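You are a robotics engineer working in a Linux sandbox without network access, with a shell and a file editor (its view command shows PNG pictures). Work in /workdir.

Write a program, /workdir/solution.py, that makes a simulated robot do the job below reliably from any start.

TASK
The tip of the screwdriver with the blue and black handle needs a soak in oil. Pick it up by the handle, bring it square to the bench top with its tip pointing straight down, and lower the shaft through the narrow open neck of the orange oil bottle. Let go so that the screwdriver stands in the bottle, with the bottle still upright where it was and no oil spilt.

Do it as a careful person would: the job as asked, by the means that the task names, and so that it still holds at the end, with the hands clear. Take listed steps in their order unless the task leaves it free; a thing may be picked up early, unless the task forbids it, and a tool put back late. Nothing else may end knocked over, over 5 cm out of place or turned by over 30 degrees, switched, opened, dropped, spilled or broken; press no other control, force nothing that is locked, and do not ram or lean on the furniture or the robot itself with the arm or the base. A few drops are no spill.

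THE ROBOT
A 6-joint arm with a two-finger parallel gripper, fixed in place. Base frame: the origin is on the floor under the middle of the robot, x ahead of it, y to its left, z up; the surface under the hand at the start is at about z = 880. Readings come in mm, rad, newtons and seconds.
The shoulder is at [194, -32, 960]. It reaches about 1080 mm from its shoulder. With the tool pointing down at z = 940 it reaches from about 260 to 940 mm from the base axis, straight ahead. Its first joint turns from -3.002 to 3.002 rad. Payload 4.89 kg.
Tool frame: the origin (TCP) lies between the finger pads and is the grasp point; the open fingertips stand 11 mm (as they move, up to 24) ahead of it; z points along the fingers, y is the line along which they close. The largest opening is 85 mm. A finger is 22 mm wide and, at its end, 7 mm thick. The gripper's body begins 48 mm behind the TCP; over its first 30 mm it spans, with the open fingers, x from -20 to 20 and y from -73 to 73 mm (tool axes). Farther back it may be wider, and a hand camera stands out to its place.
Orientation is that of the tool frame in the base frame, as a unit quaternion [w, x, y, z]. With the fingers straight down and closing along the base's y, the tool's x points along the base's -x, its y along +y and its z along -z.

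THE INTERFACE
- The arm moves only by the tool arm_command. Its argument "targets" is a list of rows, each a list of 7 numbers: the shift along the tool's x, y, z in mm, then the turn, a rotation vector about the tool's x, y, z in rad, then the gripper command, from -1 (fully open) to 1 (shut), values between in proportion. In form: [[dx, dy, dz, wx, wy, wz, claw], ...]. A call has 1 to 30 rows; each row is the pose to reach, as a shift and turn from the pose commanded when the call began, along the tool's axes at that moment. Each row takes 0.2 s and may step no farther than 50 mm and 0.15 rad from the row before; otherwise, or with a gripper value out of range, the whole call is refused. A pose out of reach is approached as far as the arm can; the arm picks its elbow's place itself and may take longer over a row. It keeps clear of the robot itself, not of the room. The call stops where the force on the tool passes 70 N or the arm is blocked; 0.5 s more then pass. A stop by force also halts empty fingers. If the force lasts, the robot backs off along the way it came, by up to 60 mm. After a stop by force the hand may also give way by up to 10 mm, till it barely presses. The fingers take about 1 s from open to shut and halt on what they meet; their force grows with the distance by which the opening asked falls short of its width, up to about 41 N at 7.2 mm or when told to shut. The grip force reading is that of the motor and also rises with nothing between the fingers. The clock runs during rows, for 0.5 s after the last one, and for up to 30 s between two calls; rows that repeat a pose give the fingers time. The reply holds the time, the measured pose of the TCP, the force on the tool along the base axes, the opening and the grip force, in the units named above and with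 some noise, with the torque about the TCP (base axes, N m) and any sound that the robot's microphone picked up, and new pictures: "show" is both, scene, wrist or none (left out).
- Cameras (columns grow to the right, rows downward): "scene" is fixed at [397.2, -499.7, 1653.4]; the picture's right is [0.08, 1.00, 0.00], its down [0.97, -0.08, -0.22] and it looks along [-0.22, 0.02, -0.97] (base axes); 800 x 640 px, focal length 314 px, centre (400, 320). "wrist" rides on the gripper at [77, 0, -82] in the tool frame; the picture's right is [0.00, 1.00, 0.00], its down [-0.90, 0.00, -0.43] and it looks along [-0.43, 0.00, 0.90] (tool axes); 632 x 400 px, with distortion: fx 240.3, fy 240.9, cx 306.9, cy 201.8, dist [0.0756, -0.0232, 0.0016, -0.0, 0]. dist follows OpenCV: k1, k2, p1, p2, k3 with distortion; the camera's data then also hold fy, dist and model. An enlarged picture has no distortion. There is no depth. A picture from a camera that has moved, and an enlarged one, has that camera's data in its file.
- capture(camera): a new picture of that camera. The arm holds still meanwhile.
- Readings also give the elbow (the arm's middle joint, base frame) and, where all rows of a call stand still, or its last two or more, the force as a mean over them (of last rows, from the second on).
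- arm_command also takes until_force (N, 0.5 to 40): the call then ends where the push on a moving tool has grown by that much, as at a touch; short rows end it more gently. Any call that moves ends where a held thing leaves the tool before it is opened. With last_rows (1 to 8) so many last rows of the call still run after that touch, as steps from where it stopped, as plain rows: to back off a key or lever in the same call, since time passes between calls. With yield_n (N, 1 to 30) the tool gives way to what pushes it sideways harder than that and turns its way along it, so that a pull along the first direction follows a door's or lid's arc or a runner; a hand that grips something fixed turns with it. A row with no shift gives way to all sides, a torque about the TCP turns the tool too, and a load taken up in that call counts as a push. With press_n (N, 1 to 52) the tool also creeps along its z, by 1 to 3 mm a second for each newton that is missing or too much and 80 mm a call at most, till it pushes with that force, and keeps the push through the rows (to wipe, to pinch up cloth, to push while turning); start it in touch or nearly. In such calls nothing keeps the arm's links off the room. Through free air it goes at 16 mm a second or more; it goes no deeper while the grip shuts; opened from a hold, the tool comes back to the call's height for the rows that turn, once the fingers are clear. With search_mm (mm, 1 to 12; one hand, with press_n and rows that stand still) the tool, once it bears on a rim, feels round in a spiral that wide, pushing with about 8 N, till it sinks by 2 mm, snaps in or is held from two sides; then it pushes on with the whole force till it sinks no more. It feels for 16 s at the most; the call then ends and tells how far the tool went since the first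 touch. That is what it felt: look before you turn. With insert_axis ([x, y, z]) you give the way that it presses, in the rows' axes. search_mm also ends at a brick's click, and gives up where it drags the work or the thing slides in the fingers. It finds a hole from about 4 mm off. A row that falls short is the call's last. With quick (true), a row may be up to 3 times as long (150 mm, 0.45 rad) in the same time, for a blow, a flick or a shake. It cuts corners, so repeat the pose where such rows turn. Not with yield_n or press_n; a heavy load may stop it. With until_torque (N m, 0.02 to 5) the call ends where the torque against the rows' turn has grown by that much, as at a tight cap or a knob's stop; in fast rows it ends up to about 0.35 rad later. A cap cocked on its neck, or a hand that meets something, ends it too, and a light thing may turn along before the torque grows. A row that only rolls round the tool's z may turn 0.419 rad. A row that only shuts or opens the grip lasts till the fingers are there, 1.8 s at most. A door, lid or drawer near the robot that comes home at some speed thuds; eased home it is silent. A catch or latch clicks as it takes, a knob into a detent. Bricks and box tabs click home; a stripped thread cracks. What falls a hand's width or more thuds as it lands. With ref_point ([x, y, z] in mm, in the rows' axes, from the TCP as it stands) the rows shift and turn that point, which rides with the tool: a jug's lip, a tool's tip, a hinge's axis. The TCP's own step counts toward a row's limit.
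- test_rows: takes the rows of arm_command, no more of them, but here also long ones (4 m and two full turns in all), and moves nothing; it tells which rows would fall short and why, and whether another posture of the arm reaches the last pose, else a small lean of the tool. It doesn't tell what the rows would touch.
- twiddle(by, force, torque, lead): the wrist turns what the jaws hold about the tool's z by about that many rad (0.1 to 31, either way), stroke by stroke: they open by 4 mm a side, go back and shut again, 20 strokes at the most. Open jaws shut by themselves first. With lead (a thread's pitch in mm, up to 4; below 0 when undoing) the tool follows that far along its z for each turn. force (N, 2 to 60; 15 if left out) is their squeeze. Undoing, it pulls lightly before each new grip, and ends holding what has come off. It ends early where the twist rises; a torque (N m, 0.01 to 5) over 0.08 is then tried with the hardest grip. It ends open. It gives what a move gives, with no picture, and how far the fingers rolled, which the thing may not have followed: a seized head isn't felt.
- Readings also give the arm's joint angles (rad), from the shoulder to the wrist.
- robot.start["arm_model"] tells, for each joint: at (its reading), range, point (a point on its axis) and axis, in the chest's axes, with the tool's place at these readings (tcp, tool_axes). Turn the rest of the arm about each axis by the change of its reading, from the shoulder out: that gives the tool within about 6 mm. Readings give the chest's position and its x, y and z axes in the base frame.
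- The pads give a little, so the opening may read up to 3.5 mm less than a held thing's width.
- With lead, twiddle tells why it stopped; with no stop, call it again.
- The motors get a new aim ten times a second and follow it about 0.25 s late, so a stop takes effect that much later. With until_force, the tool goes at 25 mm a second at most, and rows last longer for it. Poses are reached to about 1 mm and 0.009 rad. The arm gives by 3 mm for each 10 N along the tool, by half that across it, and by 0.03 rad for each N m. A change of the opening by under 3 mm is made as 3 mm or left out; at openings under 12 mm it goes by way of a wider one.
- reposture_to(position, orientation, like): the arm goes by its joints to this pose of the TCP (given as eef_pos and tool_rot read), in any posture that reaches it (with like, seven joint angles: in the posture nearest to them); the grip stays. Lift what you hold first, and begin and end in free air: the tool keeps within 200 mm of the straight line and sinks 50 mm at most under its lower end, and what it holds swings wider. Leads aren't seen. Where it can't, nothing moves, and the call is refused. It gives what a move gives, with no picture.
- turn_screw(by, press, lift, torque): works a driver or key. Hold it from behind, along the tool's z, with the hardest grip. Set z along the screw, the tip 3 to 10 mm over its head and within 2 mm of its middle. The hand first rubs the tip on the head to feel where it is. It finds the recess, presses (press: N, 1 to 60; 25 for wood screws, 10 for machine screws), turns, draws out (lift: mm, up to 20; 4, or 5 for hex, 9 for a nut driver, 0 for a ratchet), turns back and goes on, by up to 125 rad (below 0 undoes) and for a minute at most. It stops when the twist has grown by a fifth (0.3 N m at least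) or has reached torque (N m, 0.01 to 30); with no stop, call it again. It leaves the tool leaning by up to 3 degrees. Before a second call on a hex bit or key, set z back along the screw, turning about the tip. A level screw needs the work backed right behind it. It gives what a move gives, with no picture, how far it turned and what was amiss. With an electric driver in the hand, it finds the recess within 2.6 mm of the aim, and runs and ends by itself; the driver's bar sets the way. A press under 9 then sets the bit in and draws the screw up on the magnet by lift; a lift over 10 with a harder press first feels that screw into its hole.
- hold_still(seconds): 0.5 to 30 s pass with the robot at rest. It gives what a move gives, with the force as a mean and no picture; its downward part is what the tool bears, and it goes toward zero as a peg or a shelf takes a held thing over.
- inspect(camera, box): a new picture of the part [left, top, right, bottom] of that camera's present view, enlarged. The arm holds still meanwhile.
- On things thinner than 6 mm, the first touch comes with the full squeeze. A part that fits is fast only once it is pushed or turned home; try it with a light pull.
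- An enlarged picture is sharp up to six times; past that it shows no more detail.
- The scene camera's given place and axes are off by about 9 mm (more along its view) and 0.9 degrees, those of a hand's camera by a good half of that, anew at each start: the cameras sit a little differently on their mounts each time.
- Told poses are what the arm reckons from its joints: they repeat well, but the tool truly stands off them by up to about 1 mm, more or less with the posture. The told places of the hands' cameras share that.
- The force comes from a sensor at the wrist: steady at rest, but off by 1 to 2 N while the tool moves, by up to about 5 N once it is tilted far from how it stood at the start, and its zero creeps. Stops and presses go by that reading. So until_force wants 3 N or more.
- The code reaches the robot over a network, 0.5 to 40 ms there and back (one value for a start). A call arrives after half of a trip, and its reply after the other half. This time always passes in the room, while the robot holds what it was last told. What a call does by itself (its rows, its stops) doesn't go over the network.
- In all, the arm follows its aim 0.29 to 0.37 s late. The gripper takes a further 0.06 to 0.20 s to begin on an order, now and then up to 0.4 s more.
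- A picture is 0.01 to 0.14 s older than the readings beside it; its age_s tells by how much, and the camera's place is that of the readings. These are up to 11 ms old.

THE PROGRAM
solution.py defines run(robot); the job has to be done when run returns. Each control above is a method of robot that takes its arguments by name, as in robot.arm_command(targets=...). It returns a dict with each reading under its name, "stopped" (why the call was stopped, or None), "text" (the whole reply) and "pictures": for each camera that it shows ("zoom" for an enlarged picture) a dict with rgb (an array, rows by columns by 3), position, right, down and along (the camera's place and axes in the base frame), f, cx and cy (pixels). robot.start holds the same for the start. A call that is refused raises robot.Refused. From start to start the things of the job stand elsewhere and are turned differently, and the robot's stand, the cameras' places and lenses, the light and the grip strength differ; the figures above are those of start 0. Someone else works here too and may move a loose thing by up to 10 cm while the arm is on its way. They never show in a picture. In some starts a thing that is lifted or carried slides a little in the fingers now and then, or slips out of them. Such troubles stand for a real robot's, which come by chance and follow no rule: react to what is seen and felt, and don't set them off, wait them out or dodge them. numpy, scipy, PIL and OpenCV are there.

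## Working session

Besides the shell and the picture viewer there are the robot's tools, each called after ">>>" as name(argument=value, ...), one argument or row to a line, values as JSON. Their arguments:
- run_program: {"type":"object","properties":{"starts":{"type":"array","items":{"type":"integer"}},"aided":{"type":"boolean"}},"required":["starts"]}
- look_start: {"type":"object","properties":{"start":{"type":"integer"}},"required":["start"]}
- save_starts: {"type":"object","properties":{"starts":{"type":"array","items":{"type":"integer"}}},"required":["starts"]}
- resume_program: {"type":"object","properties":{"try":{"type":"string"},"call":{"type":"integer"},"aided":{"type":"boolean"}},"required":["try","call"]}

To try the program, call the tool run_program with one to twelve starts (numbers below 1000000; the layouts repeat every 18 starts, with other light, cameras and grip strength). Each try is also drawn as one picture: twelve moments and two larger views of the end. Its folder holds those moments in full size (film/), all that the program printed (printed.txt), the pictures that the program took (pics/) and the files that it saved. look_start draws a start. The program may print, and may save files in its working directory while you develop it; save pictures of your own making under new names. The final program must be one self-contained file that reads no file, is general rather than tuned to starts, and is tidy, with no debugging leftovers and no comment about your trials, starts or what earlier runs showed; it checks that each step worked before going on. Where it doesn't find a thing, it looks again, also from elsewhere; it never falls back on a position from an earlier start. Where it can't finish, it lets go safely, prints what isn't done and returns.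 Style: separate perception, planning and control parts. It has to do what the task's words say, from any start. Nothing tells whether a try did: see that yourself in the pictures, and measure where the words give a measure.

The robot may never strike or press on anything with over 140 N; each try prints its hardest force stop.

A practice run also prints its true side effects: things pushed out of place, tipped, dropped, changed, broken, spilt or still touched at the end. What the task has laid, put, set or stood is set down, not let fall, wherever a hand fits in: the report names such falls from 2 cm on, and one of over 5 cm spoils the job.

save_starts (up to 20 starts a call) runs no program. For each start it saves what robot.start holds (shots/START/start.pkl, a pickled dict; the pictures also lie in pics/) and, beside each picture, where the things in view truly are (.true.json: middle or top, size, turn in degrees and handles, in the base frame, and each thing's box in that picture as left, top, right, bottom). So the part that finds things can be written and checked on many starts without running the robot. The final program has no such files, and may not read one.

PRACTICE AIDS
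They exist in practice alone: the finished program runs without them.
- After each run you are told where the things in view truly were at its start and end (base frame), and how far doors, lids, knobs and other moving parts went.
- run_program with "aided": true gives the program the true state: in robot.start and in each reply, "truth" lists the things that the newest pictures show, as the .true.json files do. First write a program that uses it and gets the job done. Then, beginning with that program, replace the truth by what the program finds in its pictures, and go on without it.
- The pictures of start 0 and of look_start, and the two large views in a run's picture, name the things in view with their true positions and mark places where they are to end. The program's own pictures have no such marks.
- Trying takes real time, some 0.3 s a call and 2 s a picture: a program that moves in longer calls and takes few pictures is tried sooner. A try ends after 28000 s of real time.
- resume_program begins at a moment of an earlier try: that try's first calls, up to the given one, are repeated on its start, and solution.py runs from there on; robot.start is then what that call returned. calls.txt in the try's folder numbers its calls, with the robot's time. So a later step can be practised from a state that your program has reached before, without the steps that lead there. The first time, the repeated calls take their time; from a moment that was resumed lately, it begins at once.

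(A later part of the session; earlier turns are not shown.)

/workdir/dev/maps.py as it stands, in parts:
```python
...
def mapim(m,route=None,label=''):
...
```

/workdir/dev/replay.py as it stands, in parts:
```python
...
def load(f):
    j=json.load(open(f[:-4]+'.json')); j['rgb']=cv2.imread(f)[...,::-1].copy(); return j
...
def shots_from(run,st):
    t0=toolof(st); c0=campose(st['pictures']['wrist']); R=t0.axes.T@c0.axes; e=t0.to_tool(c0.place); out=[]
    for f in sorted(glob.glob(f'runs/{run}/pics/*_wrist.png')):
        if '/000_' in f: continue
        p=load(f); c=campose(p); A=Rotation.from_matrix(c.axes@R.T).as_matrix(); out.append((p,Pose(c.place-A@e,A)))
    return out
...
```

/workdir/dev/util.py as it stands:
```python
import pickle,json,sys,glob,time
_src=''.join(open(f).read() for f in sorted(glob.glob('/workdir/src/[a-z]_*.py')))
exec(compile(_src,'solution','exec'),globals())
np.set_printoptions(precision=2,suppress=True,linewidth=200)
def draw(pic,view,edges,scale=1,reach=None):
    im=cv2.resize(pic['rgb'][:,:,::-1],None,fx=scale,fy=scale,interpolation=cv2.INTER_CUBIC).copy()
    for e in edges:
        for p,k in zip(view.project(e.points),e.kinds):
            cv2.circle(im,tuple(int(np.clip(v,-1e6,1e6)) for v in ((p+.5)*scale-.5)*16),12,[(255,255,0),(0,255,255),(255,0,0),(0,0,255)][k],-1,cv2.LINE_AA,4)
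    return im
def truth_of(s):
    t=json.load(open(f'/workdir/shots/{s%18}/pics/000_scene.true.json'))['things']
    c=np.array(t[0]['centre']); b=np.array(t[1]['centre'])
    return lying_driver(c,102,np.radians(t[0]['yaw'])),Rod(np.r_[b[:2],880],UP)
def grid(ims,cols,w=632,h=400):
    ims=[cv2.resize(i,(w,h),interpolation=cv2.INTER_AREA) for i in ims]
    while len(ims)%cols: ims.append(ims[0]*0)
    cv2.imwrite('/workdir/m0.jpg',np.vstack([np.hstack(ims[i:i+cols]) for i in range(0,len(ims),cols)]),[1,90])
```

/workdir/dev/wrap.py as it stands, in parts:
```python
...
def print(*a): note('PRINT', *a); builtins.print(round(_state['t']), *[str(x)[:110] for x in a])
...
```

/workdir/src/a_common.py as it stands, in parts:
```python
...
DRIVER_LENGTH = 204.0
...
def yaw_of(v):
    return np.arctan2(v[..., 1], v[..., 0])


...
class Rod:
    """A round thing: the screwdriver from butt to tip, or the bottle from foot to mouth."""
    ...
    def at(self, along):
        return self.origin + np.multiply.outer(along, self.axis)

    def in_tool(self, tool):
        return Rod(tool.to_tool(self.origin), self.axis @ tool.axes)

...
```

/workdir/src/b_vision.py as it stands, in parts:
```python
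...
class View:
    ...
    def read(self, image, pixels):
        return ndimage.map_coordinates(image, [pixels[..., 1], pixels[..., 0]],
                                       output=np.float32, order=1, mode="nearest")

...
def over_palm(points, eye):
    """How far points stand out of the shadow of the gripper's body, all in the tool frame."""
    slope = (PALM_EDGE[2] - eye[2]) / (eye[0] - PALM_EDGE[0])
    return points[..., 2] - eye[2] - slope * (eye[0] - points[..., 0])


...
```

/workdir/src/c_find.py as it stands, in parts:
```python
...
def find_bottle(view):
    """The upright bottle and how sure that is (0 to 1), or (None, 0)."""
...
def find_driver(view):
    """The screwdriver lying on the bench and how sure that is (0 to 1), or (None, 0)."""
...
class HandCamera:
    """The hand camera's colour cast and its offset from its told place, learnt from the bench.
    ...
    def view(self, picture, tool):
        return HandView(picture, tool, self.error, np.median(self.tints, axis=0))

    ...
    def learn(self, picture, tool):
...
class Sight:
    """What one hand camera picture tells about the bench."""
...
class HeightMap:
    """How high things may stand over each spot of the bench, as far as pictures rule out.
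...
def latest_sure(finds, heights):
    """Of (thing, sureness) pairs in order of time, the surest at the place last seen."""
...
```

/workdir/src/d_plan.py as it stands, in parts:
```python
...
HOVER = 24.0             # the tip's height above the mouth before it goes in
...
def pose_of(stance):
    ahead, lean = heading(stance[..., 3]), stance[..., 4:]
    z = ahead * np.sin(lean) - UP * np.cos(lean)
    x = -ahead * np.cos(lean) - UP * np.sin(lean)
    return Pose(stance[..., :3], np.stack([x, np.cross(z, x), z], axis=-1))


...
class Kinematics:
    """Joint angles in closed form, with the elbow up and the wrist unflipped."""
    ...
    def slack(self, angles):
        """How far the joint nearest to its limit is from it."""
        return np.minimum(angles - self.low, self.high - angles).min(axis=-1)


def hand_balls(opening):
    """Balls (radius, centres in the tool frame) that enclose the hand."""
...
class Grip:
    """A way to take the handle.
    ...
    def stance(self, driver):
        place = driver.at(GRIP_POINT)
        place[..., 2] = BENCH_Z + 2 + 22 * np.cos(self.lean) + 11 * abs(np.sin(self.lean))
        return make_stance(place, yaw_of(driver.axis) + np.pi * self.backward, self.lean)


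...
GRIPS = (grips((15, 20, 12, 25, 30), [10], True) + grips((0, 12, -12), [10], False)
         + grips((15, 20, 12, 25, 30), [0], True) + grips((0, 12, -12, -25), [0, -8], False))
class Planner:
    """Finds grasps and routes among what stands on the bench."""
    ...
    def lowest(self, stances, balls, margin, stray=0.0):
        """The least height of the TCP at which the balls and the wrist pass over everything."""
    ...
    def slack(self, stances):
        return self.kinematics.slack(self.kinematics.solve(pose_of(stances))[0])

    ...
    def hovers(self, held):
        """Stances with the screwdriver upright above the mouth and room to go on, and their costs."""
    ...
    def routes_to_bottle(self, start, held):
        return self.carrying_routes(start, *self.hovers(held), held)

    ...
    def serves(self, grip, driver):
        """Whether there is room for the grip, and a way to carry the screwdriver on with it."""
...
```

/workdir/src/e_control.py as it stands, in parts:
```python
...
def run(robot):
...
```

>>> run_program(
  starts=[2016,2017,2018,2019,2020,2021,2022,2023,2024,2025,2026,2032],
  aided=false,
)

```text
start 2016: the program ran to its end; ended at 357 s after 319 calls; force stops 0; side effects: none; picture: runs/027_start2016/film.png
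truly, at the start (base frame, mm): cross screwdriver middle [327.0, -517.0, 895.0], turned 119.0 degrees; oil bottle middle [507.0, -299.0, 927.0], turned 129.0 degrees; 6 mm hex key middle [600.0, -145.0, 883.0], turned 125.0 degrees; nozzle cap middle [651.0, -269.0, 899.0], turned -45.0 degrees; 5 mm hex key middle [647.0, -106.0, 883.0], turned 125.0 degrees; 4 mm hex key middle [695.0, -67.0, 882.0], turned 125.0 degrees; oil can middle [804.0, -365.0, 973.0], turned -105.0 degrees; spares bin middle [592.0, -521.0, 942.0], turned -135.0 degrees
truly, at the end (base frame, mm): cross screwdriver middle [505.0, -291.0, 986.0], turned -17.0 degrees; oil bottle middle [507.0, -299.0, 927.0], turned 129.0 degrees; spares bin middle [592.0, -521.0, 942.0], turned -135.0 degrees; nozzle cap middle [651.0, -269.0, 899.0], turned -45.0 degrees; 6 mm hex key middle [600.0, -145.0, 883.0], turned 125.0 degrees; tape measure middle [479.0, -691.0, 913.0], turned -125.0 degrees; 5 mm hex key middle [647.0, -106.0, 883.0], turned 125.0 degrees; oil can middle [804.0, -365.0, 973.0], turned -105.0 degrees
Starting over: the screwdriver slipped out of the fingers.
The screwdriver stands in the bottle.

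start 2017: the program ran to its end; ended at 143 s after 124 calls; force stops 0; side effects: none; picture: runs/027_start2017/film.png
truly, at the start (base frame, mm): cross screwdriver middle [61.0, -574.0, 895.0], turned 137.0 degrees; oil bottle middle [427.0, -253.0, 927.0], turned 151.0 degrees; safety goggles middle [224.0, -691.0, 917.0], turned -135.0 degrees
truly, at the end (base frame, mm): cross screwdriver middle [417.0, -247.0, 986.0], turned -89.0 degrees; oil bottle middle [427.0, -253.0, 927.0], turned 151.0 degrees; spares bin middle [592.0, -521.0, 942.0], turned -135.0 degrees; nozzle cap middle [651.0, -268.0, 899.0], turned -45.0 degrees; 6 mm hex key middle [606.0, -150.0, 883.0], turned 125.0 degrees
Starting over: the screwdriver slipped out of the fingers.
The screwdriver stands in the bottle.

start 2018: the program ran to its end; ended at 99 s after 85 calls; force stops 0; side effects: none; picture: runs/027_start2018/film.png
truly, at the start (base frame, mm): cross screwdriver middle [373.0, -224.0, 895.0], turned 132.0 degrees; oil bottle middle [588.0, 69.0, 927.0], turned -72.0 degrees; 6 mm hex key middle [701.0, -3.0, 883.0], turned 125.0 degrees
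truly, at the end (base frame, mm): cross screwdriver middle [580.0, 62.0, 986.0], turned -22.0 degrees; oil bottle middle [588.0, 69.0, 927.0], turned -72.0 degrees; 6 mm hex key middle [701.0, -3.0, 883.0], turned 125.0 degrees; 5 mm hex key middle [748.0, 36.0, 883.0], turned 125.0 degrees; nozzle cap middle [651.0, -269.0, 899.0], turned -45.0 degrees; 4 mm hex key middle [796.0, 74.0, 882.0], turned 125.0 degrees; bench grinder wheels middle [974.0, -83.0, 1005.0], turned to 0.0 degrees (shut 0.0, open 180.0); vice jaw middle [779.0, 310.0, 950.0], slid to -0.0 (shut 0.0, open 80.0)
truly, parts that move: bench grinder wheels turns from 0 (shut) to 180 (open) degrees: 0 at the start, 0 to 0 on the way, 0 at the end; vice jaw slides from 0 (shut) to 80 (open) mm: -0 at the start, -0 to -0 on the way, -0 at the end; bench grinder switch turns from -7 (shut) to 7 (open) degrees: -7 at the start, -7 to -7 on the way, -7 at the end; vice screw bar turns from 0 (shut) to 200 (open) degrees: -0 at the start, -0 to -0 on the way, -0 at the end
The screwdriver stands in the bottle.

start 2019: the program ran to its end; ended at 186 s after 163 calls; force stops 0; side effects: none; picture: runs/027_start2019/film.png
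truly, at the start (base frame, mm): cross screwdriver middle [404.0, -162.0, 895.0], turned 100.0 degrees; oil bottle middle [519.0, -310.0, 927.0], turned 134.0 degrees; 6 mm hex key middle [682.0, -21.0, 883.0], turned 125.0 degrees; 5 mm hex key middle [729.0, 18.0, 883.0], turned 125.0 degrees; nozzle cap middle [651.0, -268.0, 899.0], turned -45.0 degrees
truly, at the end (base frame, mm): cross screwdriver middle [525.0, -301.0, 986.0], turned -180.0 degrees; oil bottle middle [519.0, -310.0, 927.0], turned 134.0 degrees; nozzle cap middle [651.0, -268.0, 899.0], turned -45.0 degrees; 6 mm hex key middle [682.0, -21.0, 883.0], turned 125.0 degrees; spares bin middle [592.0, -521.0, 942.0], turned -135.0 degrees; oil can middle [804.0, -365.0, 973.0], turned -105.0 degrees; 5 mm hex key middle [729.0, 18.0, 883.0], turned 125.0 degrees
truly, parts that move: right workbench drawer slides from 0 (shut) to 385 (open) mm: 0 at the start, 0 to 0 on the way, 0 at the end; left workbench drawer slides from 0 (shut) to 385 (open) mm: 0 at the start, 0 to 0 on the way, 0 at the end; bench grinder wheels turns from 0 (shut) to 180 (open) degrees: 0 at the start, 0 to 0 on the way, 0 at the end; bench grinder switch turns from -7 (shut) to 7 (open) degrees: -7 at the start, -7 to -7 on the way, -7 at the end
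Starting over: the screwdriver slipped out of the fingers.
Starting over: the screwdriver slipped out of the fingers.
The screwdriver stands in the bottle.

start 2020: the program ran to its end; ended at 54 s after 46 calls; force stops 0; side effects: none; picture: runs/027_start2020/film.png
truly, at the start (base frame, mm): cross screwdriver middle [447.0, -352.0, 895.0], turned -176.0 degrees; oil bottle middle [483.0, -97.0, 927.0], turned -62.0 degrees; nozzle cap middle [615.0, -304.0, 899.0], turned -45.0 degrees
truly, at the end (base frame, mm): cross screwdriver middle [474.0, -98.0, 986.0], turned -57.0 degrees; oil bottle middle [483.0, -97.0, 927.0], turned -62.0 degrees; nozzle cap middle [615.0, -304.0, 899.0], turned -45.0 degrees; 6 mm hex key middle [654.0, -50.0, 883.0], turned 125.0 degrees; 5 mm hex key middle [701.0, -11.0, 883.0], turned 125.0 degrees
truly, parts that move: bench grinder wheels turns from 0 (shut) to 180 (open) degrees: 0 at the start, 0 to 0 on the way, 0 at the end; bench grinder switch turns from -7 (shut) to 7 (open) degrees: -7 at the start, -7 to -7 on the way, -7 at the end
The screwdriver stands in the bottle.

start 2021: the program ran to its end; ended at 193 s after 157 calls; force stops 0; side effects: none; picture: runs/027_start2021/film.png
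truly, at the start (base frame, mm): cross screwdriver middle [101.0, -507.0, 895.0], turned 39.0 degrees; oil bottle middle [591.0, -329.0, 927.0], turned -98.0 degrees; 6 mm hex key middle [554.0, -150.0, 883.0], turned 125.0 degrees; 5 mm hex key middle [601.0, -111.0, 883.0], turned 125.0 degrees; 4 mm hex key middle [649.0, -73.0, 882.0], turned 125.0 degrees; nozzle cap middle [651.0, -268.0, 899.0], turned -45.0 degrees
truly, at the end (base frame, mm): cross screwdriver middle [598.0, -323.0, 986.0], turned 162.0 degrees; oil bottle middle [591.0, -329.0, 927.0], turned -98.0 degrees; nozzle cap middle [651.0, -268.0, 899.0], turned -45.0 degrees; 6 mm hex key middle [554.0, -150.0, 883.0], turned 125.0 degrees; 5 mm hex key middle [601.0, -111.0, 883.0], turned 125.0 degrees; 4 mm hex key middle [649.0, -73.0, 882.0], turned 125.0 degrees; oil can middle [804.0, -365.0, 973.0], turned -105.0 degrees; spares bin middle [592.0, -521.0, 942.0], turned -135.0 degrees; bench grinder plug middle [925.0, -401.0, 1080.0], turned -135.0 degrees
truly, parts that move: bench grinder wheels turns from 0 (shut) to 180 (open) degrees: 0 at the start, 0 to 0 on the way, 0 at the end; bench grinder switch turns from -7 (shut) to 7 (open) degrees: -7 at the start, -7 to -7 on the way, -7 at the end
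Starting over: the screwdriver slipped out of the fingers.
Starting over: the screwdriver slipped out of the fingers.
Starting over: the screwdriver slipped out of the fingers.
The screwdriver stands in the bottle.

start 2022: the program ran to its end; ended at 53 s after 46 calls; force stops 0; side effects: none; picture: runs/027_start2022/film.png
truly, at the start (base frame, mm): cross screwdriver middle [398.0, -235.0, 895.0], turned -146.0 degrees; oil bottle middle [718.0, -118.0, 927.0], turned -36.0 degrees
truly, at the end (base frame, mm): cross screwdriver middle [710.0, -111.0, 986.0], turned -103.0 degrees; oil bottle middle [718.0, -118.0, 927.0], turned -36.0 degrees; nozzle cap middle [615.0, -233.0, 899.0], turned -45.0 degrees; 6 mm hex key middle [682.0, 49.0, 883.0], turned 125.0 degrees; bench grinder wheels middle [938.0, -47.0, 1005.0], turned to 0.0 degrees (shut 0.0, open 180.0); oil can middle [769.0, -330.0, 973.0], turned -105.0 degrees; 5 mm hex key middle [729.0, 88.0, 883.0], turned 125.0 degrees; bench grinder plug middle [890.0, -366.0, 1080.0], turned -135.0 degrees; bench grinder switch middle [885.0, 6.0, 908.0], turned to -7.0 degrees (shut -7.0, open 7.0); 4 mm hex key middle [777.0, 127.0, 882.0], turned 125.0 degrees; bench grinder cord middle [909.0, -287.0, 919.0]; spares bin middle [556.0, -486.0, 942.0], turned -135.0 degrees
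truly, parts that move: bench grinder wheels turns from 0 (shut) to 180 (open) degrees: 0 at the start, 0 to 0 on the way, 0 at the end; bench grinder switch turns from -7 (shut) to 7 (open) degrees: -7 at the start, -7 to -7 on the way, -7 at the end
The screwdriver stands in the bottle.

start 2023: the program ran to its end; ended at 55 s after 46 calls; force stops 0; side effects: none; picture: runs/027_start2023/film.png
truly, at the start (base frame, mm): cross screwdriver middle [371.0, -433.0, 895.0], turned -1.0 degrees; oil bottle middle [330.0, -245.0, 927.0], turned 121.0 degrees; nozzle cap middle [651.0, -268.0, 899.0], turned -45.0 degrees; spares bin middle [592.0, -521.0, 942.0], turned -135.0 degrees; 6 mm hex key middle [605.0, -99.0, 883.0], turned 125.0 degrees; oil can middle [804.0, -365.0, 973.0], turned -105.0 degrees; 5 mm hex key middle [652.0, -59.0, 883.0], turned 125.0 degrees
truly, at the end (base frame, mm): cross screwdriver middle [335.0, -253.0, 986.0], turned 59.0 degrees; oil bottle middle [330.0, -245.0, 927.0], turned 121.0 degrees; nozzle cap middle [651.0, -268.0, 899.0], turned -45.0 degrees; 6 mm hex key middle [605.0, -99.0, 883.0], turned 125.0 degrees; spares bin middle [592.0, -521.0, 942.0], turned -135.0 degrees
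The screwdriver stands in the bottle.

start 2024: the program ran to its end; ended at 65 s after 47 calls; force stops 0; side effects: none; picture: runs/027_start2024/film.png
truly, at the start (base frame, mm): cross screwdriver middle [304.0, -385.0, 895.0], turned 26.0 degrees; oil bottle middle [734.0, -155.0, 927.0], turned 134.0 degrees
truly, at the end (base frame, mm): cross screwdriver middle [728.0, -147.0, 986.0], turned -105.0 degrees; oil bottle middle [734.0, -155.0, 927.0], turned 134.0 degrees; nozzle cap middle [651.0, -268.0, 899.0], turned -45.0 degrees; 6 mm hex key middle [685.0, -19.0, 883.0], turned 125.0 degrees; 5 mm hex key middle [732.0, 20.0, 883.0], turned 125.0 degrees; oil can middle [804.0, -365.0, 973.0], turned -105.0 degrees; bench grinder plug middle [925.0, -401.0, 1080.0], turned -135.0 degrees; bench grinder wheels middle [974.0, -82.0, 1005.0], turned to 0.0 degrees (shut 0.0, open 180.0); 4 mm hex key middle [780.0, 59.0, 882.0], turned 125.0 degrees; bench grinder switch middle [920.0, -29.0, 908.0], turned to -7.0 degrees (shut -7.0, open 7.0); bench grinder cord middle [944.0, -322.0, 919.0]; spares bin middle [592.0, -521.0, 942.0], turned -135.0 degrees
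truly, parts that move: bench grinder wheels turns from 0 (shut) to 180 (open) degrees: 0 at the start, 0 to 0 on the way, 0 at the end; bench grinder switch turns from -7 (shut) to 7 (open) degrees: -7 at the start, -7 to -7 on the way, -7 at the end
The screwdriver stands in the bottle.

start 2025: the program ran to its end; ended at 103 s after 85 calls; force stops 0; side effects: none; picture: runs/027_start2025/film.png
truly, at the start (base frame, mm): cross screwdriver middle [172.0, -500.0, 895.0], turned 84.0 degrees; oil bottle middle [500.0, -228.0, 927.0], turned -12.0 degrees
truly, at the end (base frame, mm): cross screwdriver middle [506.0, -219.0, 986.0], turned -172.0 degrees; oil bottle middle [500.0, -228.0, 927.0], turned -12.0 degrees; 6 mm hex key middle [702.0, -72.0, 883.0], turned 125.0 degrees; nozzle cap middle [651.0, -339.0, 899.0], turned -45.0 degrees; 5 mm hex key middle [749.0, -33.0, 883.0], turned 125.0 degrees
The screwdriver stands in the bottle.

start 2026: the program ran to its end; ended at 59 s after 47 calls; force stops 0; side effects: none; picture: runs/027_start2026/film.png
truly, at the start (base frame, mm): cross screwdriver middle [318.0, -426.0, 895.0], turned 76.0 degrees; oil bottle middle [634.0, -140.0, 927.0], turned -117.0 degrees
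truly, at the end (base frame, mm): cross screwdriver middle [637.0, -132.0, 986.0], turned -166.0 degrees; oil bottle middle [634.0, -140.0, 927.0], turned -117.0 degrees; 6 mm hex key middle [716.0, -59.0, 883.0], turned 125.0 degrees; 5 mm hex key middle [763.0, -20.0, 883.0], turned 125.0 degrees; 4 mm hex key middle [810.0, 19.0, 882.0], turned 125.0 degrees; nozzle cap middle [651.0, -339.0, 899.0], turned -45.0 degrees; vice jaw middle [779.0, 240.0, 950.0], slid to -0.0 (shut 0.0, open 80.0); bench grinder switch middle [920.0, -100.0, 908.0], turned to -7.0 degrees (shut -7.0, open 7.0); bench grinder wheels middle [974.0, -153.0, 1005.0], turned to 0.0 degrees (shut 0.0, open 180.0)
truly, parts that move: bench grinder wheels turns from 0 (shut) to 180 (open) degrees: 0 at the start, 0 to 0 on the way, 0 at the end; bench grinder switch turns from -7 (shut) to 7 (open) degrees: -7 at the start, -7 to -7 on the way, -7 at the end; vice jaw slides from 0 (shut) to 80 (open) mm: -0 at the start, -0 to -0 on the way, -0 at the end; vice screw bar turns from 0 (shut) to 200 (open) degrees: -0 at the start, -0 to -0 on the way, -0 at the end
The screwdriver stands in the bottle.

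start 2032: the program ran to its end; ended at 99 s after 85 calls; force stops 0; side effects: none; picture: runs/027_start2032/film.png
truly, at the start (base frame, mm): cross screwdriver middle [43.0, -629.0, 895.0], turned -81.0 degrees; oil bottle middle [481.0, -365.0, 927.0], turned 22.0 degrees; safety goggles middle [259.0, -726.0, 917.0], turned -135.0 degrees
truly, at the end (base frame, mm): cross screwdriver middle [471.0, -366.0, 986.0], turned -52.0 degrees; oil bottle middle [481.0, -365.0, 927.0], turned 22.0 degrees; spares bin middle [627.0, -556.0, 942.0], turned -135.0 degrees; tape measure middle [514.0, -726.0, 913.0], turned -125.0 degrees; nozzle cap middle [686.0, -304.0, 899.0], turned -45.0 degrees; safety goggles middle [259.0, -726.0, 917.0], turned -135.0 degrees; 6 mm hex key middle [592.0, -183.0, 883.0], turned 125.0 degrees
The screwdriver stands in the bottle.
```

View /workdir/runs/027_start2016/film.png

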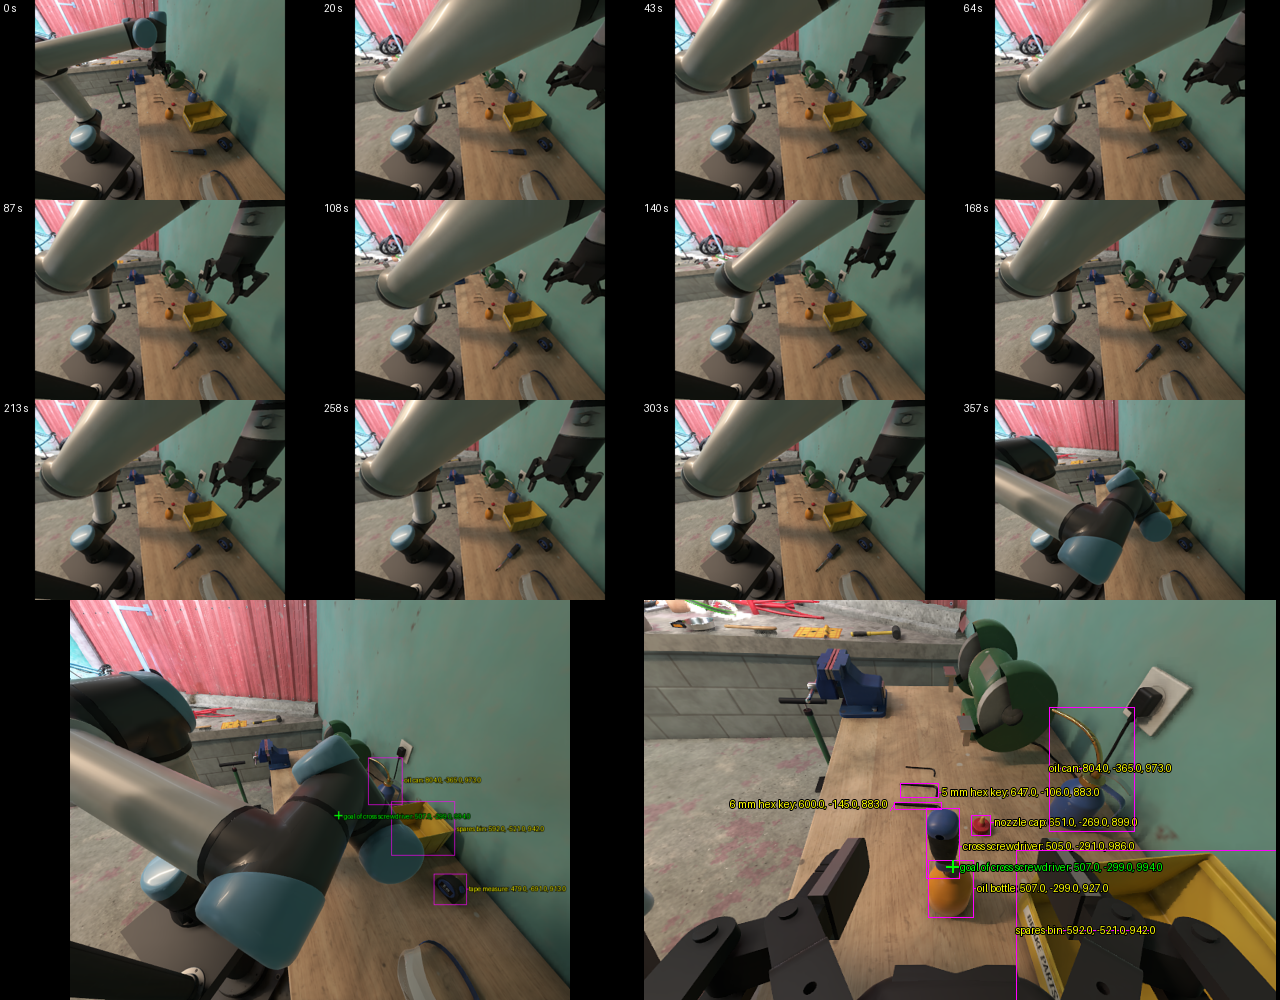

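```bash
cd /workdir && awk '{printf "%s:%s:%s ", $1,$2,substr($4,1,4)}' runs/027_start2016/calls.txt | fold -w 220; echo; ls runs/027_start2016/pics | grep -c wrist.png
```

```text
1:0.0:capt 2:0.2:capt 3:0.7:test 4:3.2:arm_ 5:3.2:capt 6:3.4:test 7:5.0:arm_ 8:5.0:capt 9:5.2:test 10:7.6:arm_ 11:7.6:capt 12:9.2:test 13:13.0:arm_ 14:13.0:capt 15:13.2:test 16:14.9:arm_ 17:14.9:capt 18:15.1:test 19:16.6
:arm_ 20:16.6:capt 21:19.6:test 22:20.9:arm_ 23:23.0:arm_ 24:23.0:capt 25:24.1:test 26:25.6:arm_ 27:25.6:capt 28:29.3:arm_ 29:30.2:arm_ 30:30.2:capt 31:32.1:arm_ 32:32.2:test 33:33.7:arm_ 34:36.6:arm_ 35:37.5:arm_ 36:38.
8:arm_ 37:40.1:arm_ 38:42.6:arm_ 39:43.8:arm_ 40:43.9:capt 41:43.9:capt 42:44.2:test 43:50.1:arm_ 44:50.1:capt 45:50.1:test 46:51.8:arm_ 47:51.8:capt 48:51.8:test 49:53.3:arm_ 50:53.3:capt 51:55.0:test 52:57.9:arm_ 53:57
.9:capt 54:57.9:test 55:59.4:arm_ 56:59.4:capt 57:59.4:test 58:61.0:arm_ 59:61.0:capt 60:64.3:test 61:65.5:arm_ 62:67.6:arm_ 63:67.6:capt 64:68.6:test 65:70.1:arm_ 66:70.1:capt 67:73.8:arm_ 68:74.7:arm_ 69:74.7:capt 70:7
6.6:arm_ 71:76.7:test 72:78.2:arm_ 73:81.1:arm_ 74:82.0:arm_ 75:83.2:arm_ 76:84.5:arm_ 77:87.0:arm_ 78:88.3:arm_ 79:88.3:capt 80:88.3:capt 81:88.6:test 82:94.1:arm_ 83:94.1:capt 84:94.1:test 85:95.8:arm_ 86:95.8:capt 87:
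95.8:test 88:97.5:arm_ 89:97.5:capt 90:98.9:test 91:101.8:arm_ 92:101.8:capt 93:101.8:test 94:103.3:arm_ 95:103.3:capt 96:103.3:test 97:104.9:arm_ 98:104.9:capt 99:107.7:test 100:108.9:arm_ 101:111.0:arm_ 102:111.0:capt 
103:112.0:test 104:113.5:arm_ 105:113.5:capt 106:117.1:arm_ 107:118.0:arm_ 108:118.0:capt 109:119.9:arm_ 110:120.0:test 111:121.7:arm_ 112:123.8:arm_ 113:125.8:arm_ 114:125.8:capt 115:125.8:capt 116:126.2:test 117:131.0:
arm_ 118:131.1:capt 119:131.1:test 120:132.7:arm_ 121:132.7:capt 122:132.8:test 123:134.4:arm_ 124:134.4:capt 125:136.1:test 126:139.0:arm_ 127:139.0:capt 128:139.0:test 129:140.5:arm_ 130:140.5:capt 131:140.5:test 132:1
42.0:arm_ 133:142.0:capt 134:144.8:test 135:146.1:arm_ 136:148.2:arm_ 137:148.2:capt 138:149.2:test 139:150.6:arm_ 140:150.7:capt 141:154.3:arm_ 142:155.2:arm_ 143:155.2:capt 144:156.9:arm_ 145:157.0:test 146:158.1:arm_ 
147:161.0:arm_ 148:161.9:arm_ 149:163.0:arm_ 150:164.3:arm_ 151:166.9:arm_ 152:168.2:arm_ 153:168.2:capt 154:168.2:capt 155:168.5:test 156:173.8:arm_ 157:173.8:capt 158:173.8:test 159:175.5:arm_ 160:175.5:capt 161:175.5:
test 162:177.9:arm_ 163:177.9:capt 164:179.6:test 165:183.4:arm_ 166:183.4:capt 167:183.4:test 168:184.9:arm_ 169:184.9:capt 170:184.9:test 171:186.3:arm_ 172:186.3:capt 173:189.3:test 174:190.5:arm_ 175:192.6:arm_ 176:1
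92.6:capt 177:193.8:test 178:194.7:arm_ 179:196.0:arm_ 180:196.0:capt 181:197.3:test 182:198.8:arm_ 183:198.8:capt 184:202.4:arm_ 185:203.3:arm_ 186:203.3:capt 187:205.0:arm_ 188:205.1:test 189:206.0:arm_ 190:206.8:arm_ 
191:207.7:arm_ 192:209.6:arm_ 193:210.8:arm_ 194:213.3:arm_ 195:214.6:arm_ 196:214.6:capt 197:214.6:capt 198:214.9:test 199:220.4:arm_ 200:220.4:capt 201:220.4:test 202:222.1:arm_ 203:222.1:capt 204:222.1:test 205:223.6:
arm_ 206:223.6:capt 207:225.3:test 208:228.2:arm_ 209:228.2:capt 210:228.2:test 211:229.6:arm_ 212:229.7:capt 213:229.7:test 214:231.2:arm_ 215:231.2:capt 216:234.1:test 217:235.4:arm_ 218:237.5:arm_ 219:237.5:capt 220:2
38.5:test 221:240.0:arm_ 222:240.0:capt 223:243.7:arm_ 224:244.6:arm_ 225:244.6:capt 226:246.3:arm_ 227:246.4:test 228:247.5:arm_ 229:250.3:arm_ 230:251.2:arm_ 231:252.3:arm_ 232:253.6:arm_ 233:256.2:arm_ 234:257.5:arm_ 
235:257.5:capt 236:257.5:capt 237:257.9:test 238:263.3:arm_ 239:263.3:capt 240:263.4:test 241:265.0:arm_ 242:265.0:capt 243:265.1:test 244:267.5:arm_ 245:267.5:capt 246:269.0:test 247:271.9:arm_ 248:271.9:capt 249:271.9:
test 250:274.3:arm_ 251:274.3:capt 252:274.3:test 253:275.8:arm_ 254:275.8:capt 255:278.6:test 256:279.8:arm_ 257:281.9:arm_ 258:281.9:capt 259:282.9:test 260:284.4:arm_ 261:284.4:capt 262:288.1:arm_ 263:289.1:arm_ 264:2
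89.1:capt 265:291.7:arm_ 266:291.8:test 267:292.7:arm_ 268:295.6:arm_ 269:296.5:arm_ 270:297.6:arm_ 271:298.8:arm_ 272:301.5:arm_ 273:303.0:arm_ 274:303.0:capt 275:303.0:capt 276:303.3:test 277:308.7:arm_ 278:308.7:capt 
279:308.7:test 280:310.4:arm_ 281:310.4:capt 282:310.4:test 283:311.9:arm_ 284:311.9:capt 285:313.4:test 286:316.2:arm_ 287:316.2:capt 288:316.2:test 289:317.8:arm_ 290:317.8:capt 291:317.9:test 292:319.3:arm_ 293:319.3:
capt 294:322.2:test 295:323.5:arm_ 296:325.6:arm_ 297:325.6:capt 298:326.6:test 299:328.1:arm_ 300:328.1:capt 301:331.8:arm_ 302:332.7:arm_ 303:332.7:capt 304:334.6:arm_ 305:334.6:test 306:338.4:arm_ 307:338.5:capt 308:3
38.5:insp 309:344.6:arm_ 310:344.6:capt 311:346.3:arm_ 312:347.4:arm_ 313:348.5:arm_ 314:349.7:arm_ 315:351.4:arm_ 316:353.7:arm_ 317:355.2:hold 318:355.2:capt 319:356.7:arm_ 
85
```

```bash
cd /workdir && cat > dev/replay2.py <<'EOF'
exec(open('dev/replay.py').read().rsplit('if __name__',1)[0])
import os
def surveys(run):
    s=int(run.split('start')[1]); st=pickle.load(open(f'shots/{s%18}/start.pkl','rb'))
    shots=shots_from(run,st); nums=[int(os.path.basename(f)[:3]) for f in sorted(glob.glob(f'runs/{run}/pics/*_wrist.png'))][1:]
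    scenes=[int(os.path.basename(f)[:3]) for f in sorted(glob.glob(f'runs/{run}/pics/*_scene.png'))][1:]
    cam=HandCamera()
    for sh in shots[:6]: cam.learn(*sh)
    out=[]
    for a,b in zip(scenes,scenes[1:]+[9999]):
        mine=[sh for n,sh in zip(nums,shots) if a-1<=n<b-1]
        views=[cam.view(*s) for s in mine[:8]]; finds=[(find_driver(v),find_bottle(v)) for v in views]
        S=[Sight(v,d[0],b_[0]) for v,(d,b_) in zip(views,finds)]; Ps=[]
        for n in (7,8):
            P=Planner(Kinematics(st)); H=HeightMap(S[:n],P.kinematics.column)
            d,b_=(latest_sure(f[:n],H) for f in zip(*finds)); P.heights,P.bottle,P.eye=H,b_,views[0].eye; Ps.append((P,d))
        out.append((Ps,mine))
    return out
if __name__=='__main__':
    out=surveys(sys.argv[1]); ims=[]
    pickle.dump([[(P.heights.height,P.heights.inset,vars(P.bottle),P.eye,vars(d)) for P,d in Ps] for Ps,_ in out],open('dev/last_surveys.pkl','wb'))
    for k,(Ps,mine) in enumerate(out):
        for P,d in Ps:
            g=GRIPS[0]; s=g.stance(d); held=d.in_tool(pose_of(s))
            ok=[(round(np.degrees(g.lean)),g.opening,g.margin,g.direct) for g in GRIPS if P.serves(g,d)]
            print(k,d.at(46.),round(np.degrees(yaw_of(d.axis))),'need',(P.lowest(s,hand_balls(62),10)-s[2]).round(),'slack',P.slack(s).round(2),'hovers',len(P.hovers(held)[0]),'routes',len(P.routes_to_bottle(s,held)),ok[:2])
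        ims.append(mapim(dict(height=P.heights.height,inset=P.heights.inset,driver=vars(d),bottle=vars(P.bottle)),None,str(k)))
    grid(ims,3,560,492)
EOF
python3 dev/replay2.py 027_start2016
```

```text
0 [ 353.17 -567.3   894.52] 118 need 2.0 slack 0.08 hovers 7 routes 10 [(0, 62, 10, False), (0, 62, 10, False)]
0 [ 353.17 -567.3   894.52] 118 need 2.0 slack 0.08 hovers 7 routes 10 [(0, 62, 10, False), (0, 62, 10, False)]
1 [ 353.94 -527.92  894.49] 139 need -6.0 slack 0.38 hovers 6 routes 9 [(0, 62, 10, False), (0, 62, 10, False)]
1 [ 353.94 -527.92  894.49] 139 need -6.0 slack 0.38 hovers 6 routes 9 [(0, 62, 10, False), (0, 62, 10, False)]
2 [ 353.44 -529.01  894.59] 160 need -6.0 slack 0.71 hovers 6 routes 9 [(20, 62, 10, True), (20, 48, 10, True)]
2 [ 353.44 -529.01  894.59] 160 need -6.0 slack 0.71 hovers 6 routes 9 [(20, 62, 10, True), (20, 48, 10, True)]
3 [ 349.84 -546.8   894.51] 153 need -6.0 slack 0.62 hovers 6 routes 9 [(0, 62, 10, False), (0, 62, 10, False)]
3 [ 349.84 -546.8   894.51] 153 need -6.0 slack 0.62 hovers 6 routes 9 [(0, 62, 10, False), (0, 62, 10, False)]
4 [ 350.11 -547.36  894.68] 160 need -6.0 slack 0.7 hovers 6 routes 9 [(20, 62, 10, True), (20, 48, 10, True)]
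4 [ 350.11 -547.36  894.68] 160 need -6.0 slack 0.7 hovers 3 routes 6 [(20, 62, 10, True), (20, 48, 10, True)]
5 [ 352.54 -546.8   894.42] 155 need -6.0 slack 0.64 hovers 7 routes 9 [(0, 62, 10, False), (0, 62, 10, False)]
5 [ 352.54 -546.8   894.42] 155 need -6.0 slack 0.64 hovers 7 routes 9 [(0, 62, 10, False), (0, 62, 10, False)]
6 [ 353.11 -546.56  894.41] 160 need -6.0 slack 0.7 hovers 6 routes 9 [(0, 62, 10, False), (0, 62, 10, False)]
6 [ 353.11 -546.56  894.41] 160 need -6.0 slack 0.7 hovers 6 routes 9 [(0, 62, 10, False), (0, 62, 10, False)]
7 [ 352.8  -546.66  894.48] 160 need -6.0 slack 0.7 hovers 6 routes 9 [(20, 62, 10, True), (20, 48, 10, True)]
7 [ 352.8  -546.66  894.48] 160 need -6.0 slack 0.7 hovers 6 routes 9 [(20, 62, 10, True), (20, 48, 10, True)]
```

View /workdir/m0.jpg

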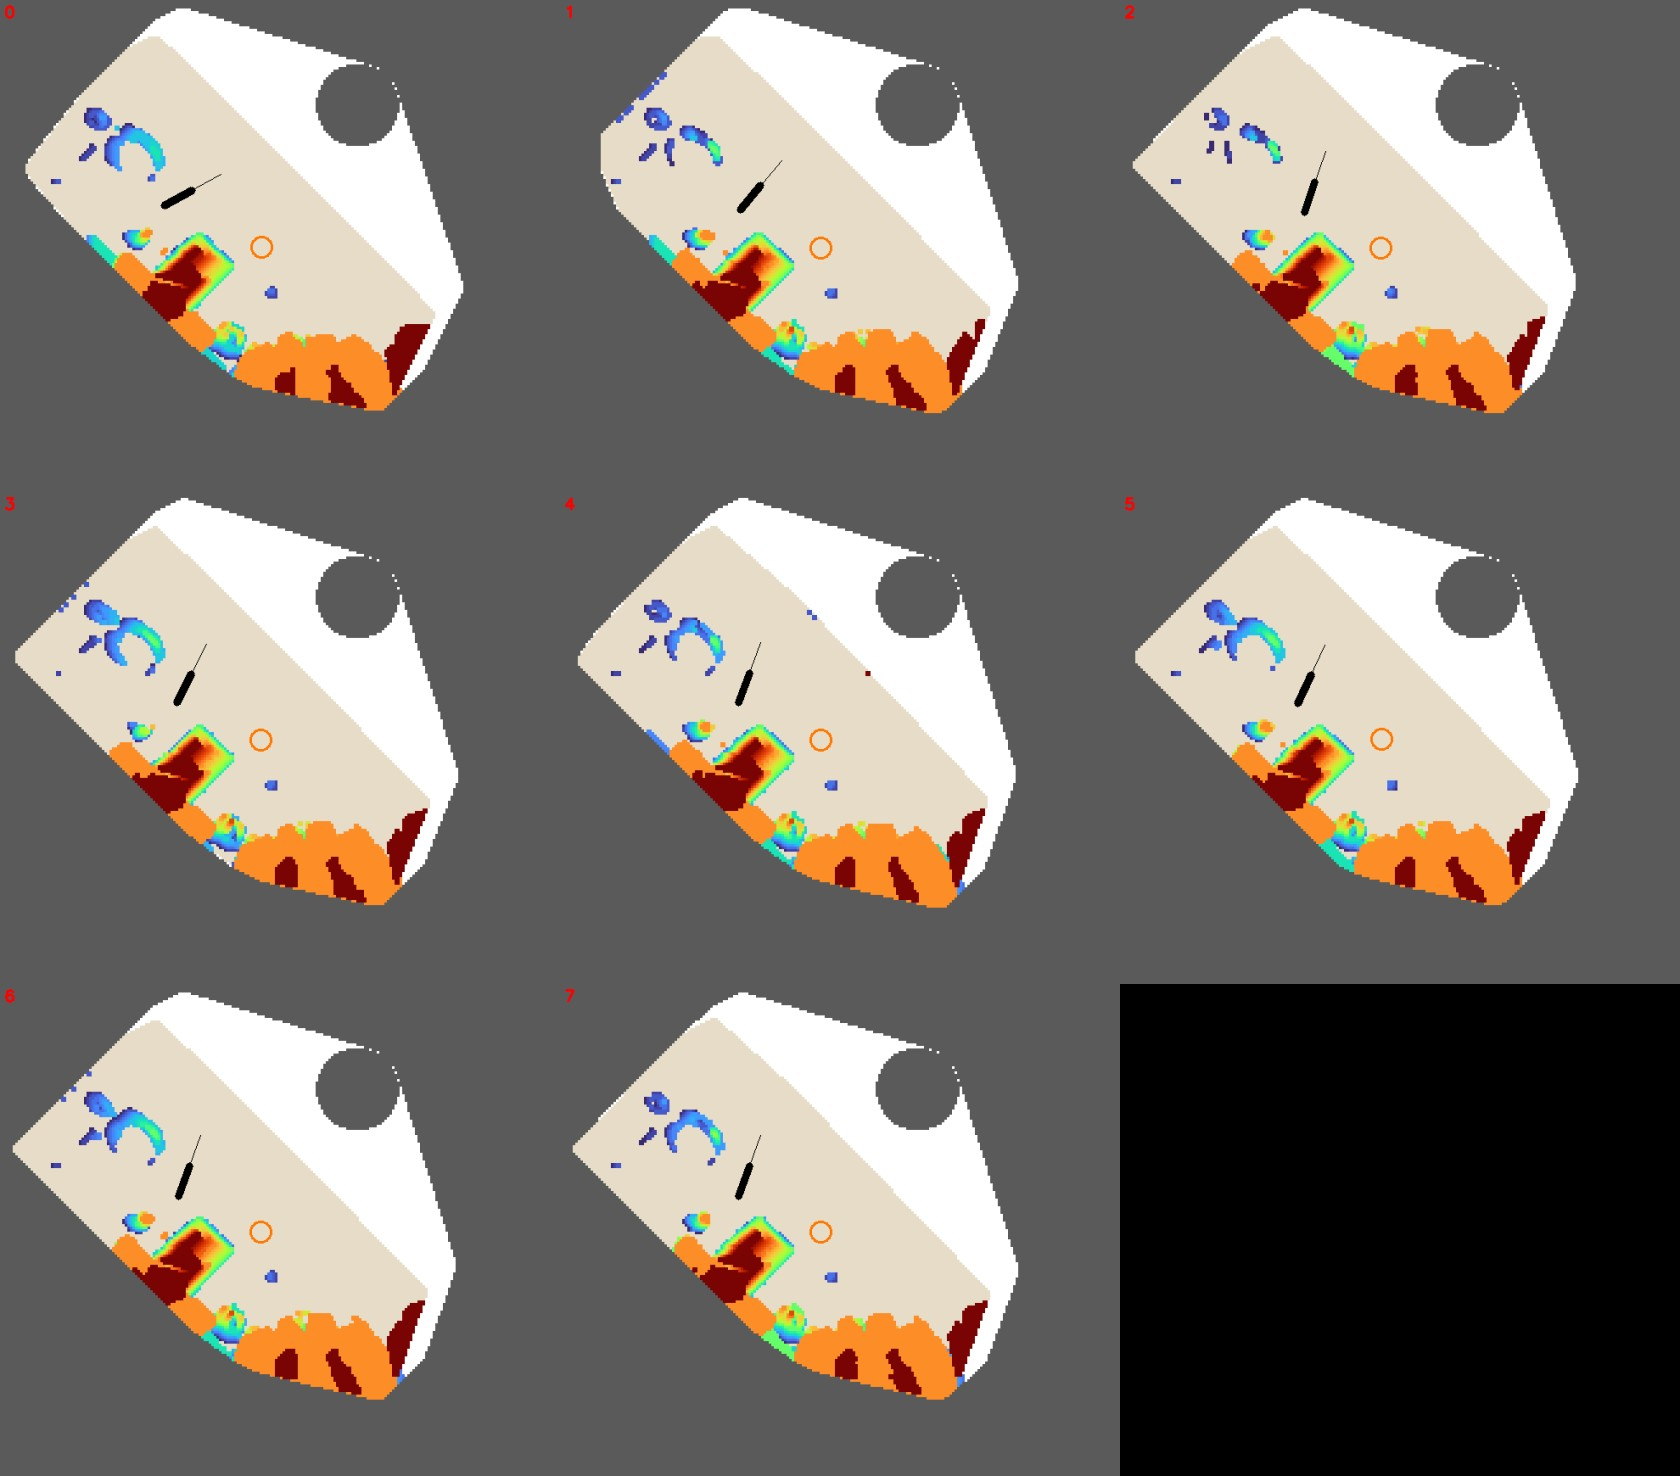

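```bash
cd /workdir && cat > dev/eye.py <<'EOF'
exec(open('dev/util.py').read())
import re
S=pickle.load(open('dev/last_surveys.pkl','rb')); eye=S[0][0][3]; d=Rod(**S[0][0][4]); print('eye',eye)
def sees(e): return [round(float(over_palm(d.in_tool(pose_of(Grip(np.radians(l),62,10).stance(d))).at(DRIVER_LENGTH+HOVER),e)),1) for l in (12,15,20,25,30)]
print(sees(eye)); print('told',sees(np.array([77,0,-82.])))
V=[]
for f in sorted(glob.glob('runs/02[0-3]_*/notes.txt')):
    m=re.findall(r'take_in mount \[(.*?)\]',open(f).read())
    if m: e=np.array(m[min(1,len(m)-1)].split(),float); V.append(sees(np.array([77,0,-82.])+e))
V=np.array(V); print(np.sort(V[:,1])); print(np.sort(V[:,2]))
EOF
python3 dev/eye.py
```

```text
eye [ 75.48  -1.23 -88.87]
[-2.2, 9.2, 28.1, 46.9, 65.5]
told [20.0, 30.9, 49.0, 66.9, 84.4]
[16.  17.4 18.1 18.1 18.3 19.4 20.2 21.9 22.7 22.8 22.9 23.6 23.9 23.9 24.3 24.6 27.6 28.5 28.7 29.1 30.8 32.1 33.3 34.6 37.  39.2 39.7 39.8 39.9 40.7 42.4 42.7 45.1 46.4 48.6 51.5 53.1 54.1 62.5
 72.2]
[34.7 36.  36.7 36.7 36.9 38.  38.7 40.4 41.1 41.2 41.3 42.  42.3 42.3 42.6 43.  45.8 46.7 46.8 47.3 48.9 50.2 51.3 52.6 54.9 57.1 57.5 57.6 57.6 58.5 60.1 60.4 62.7 64.  66.  68.9 70.4 71.4 79.4
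 88.8]
```

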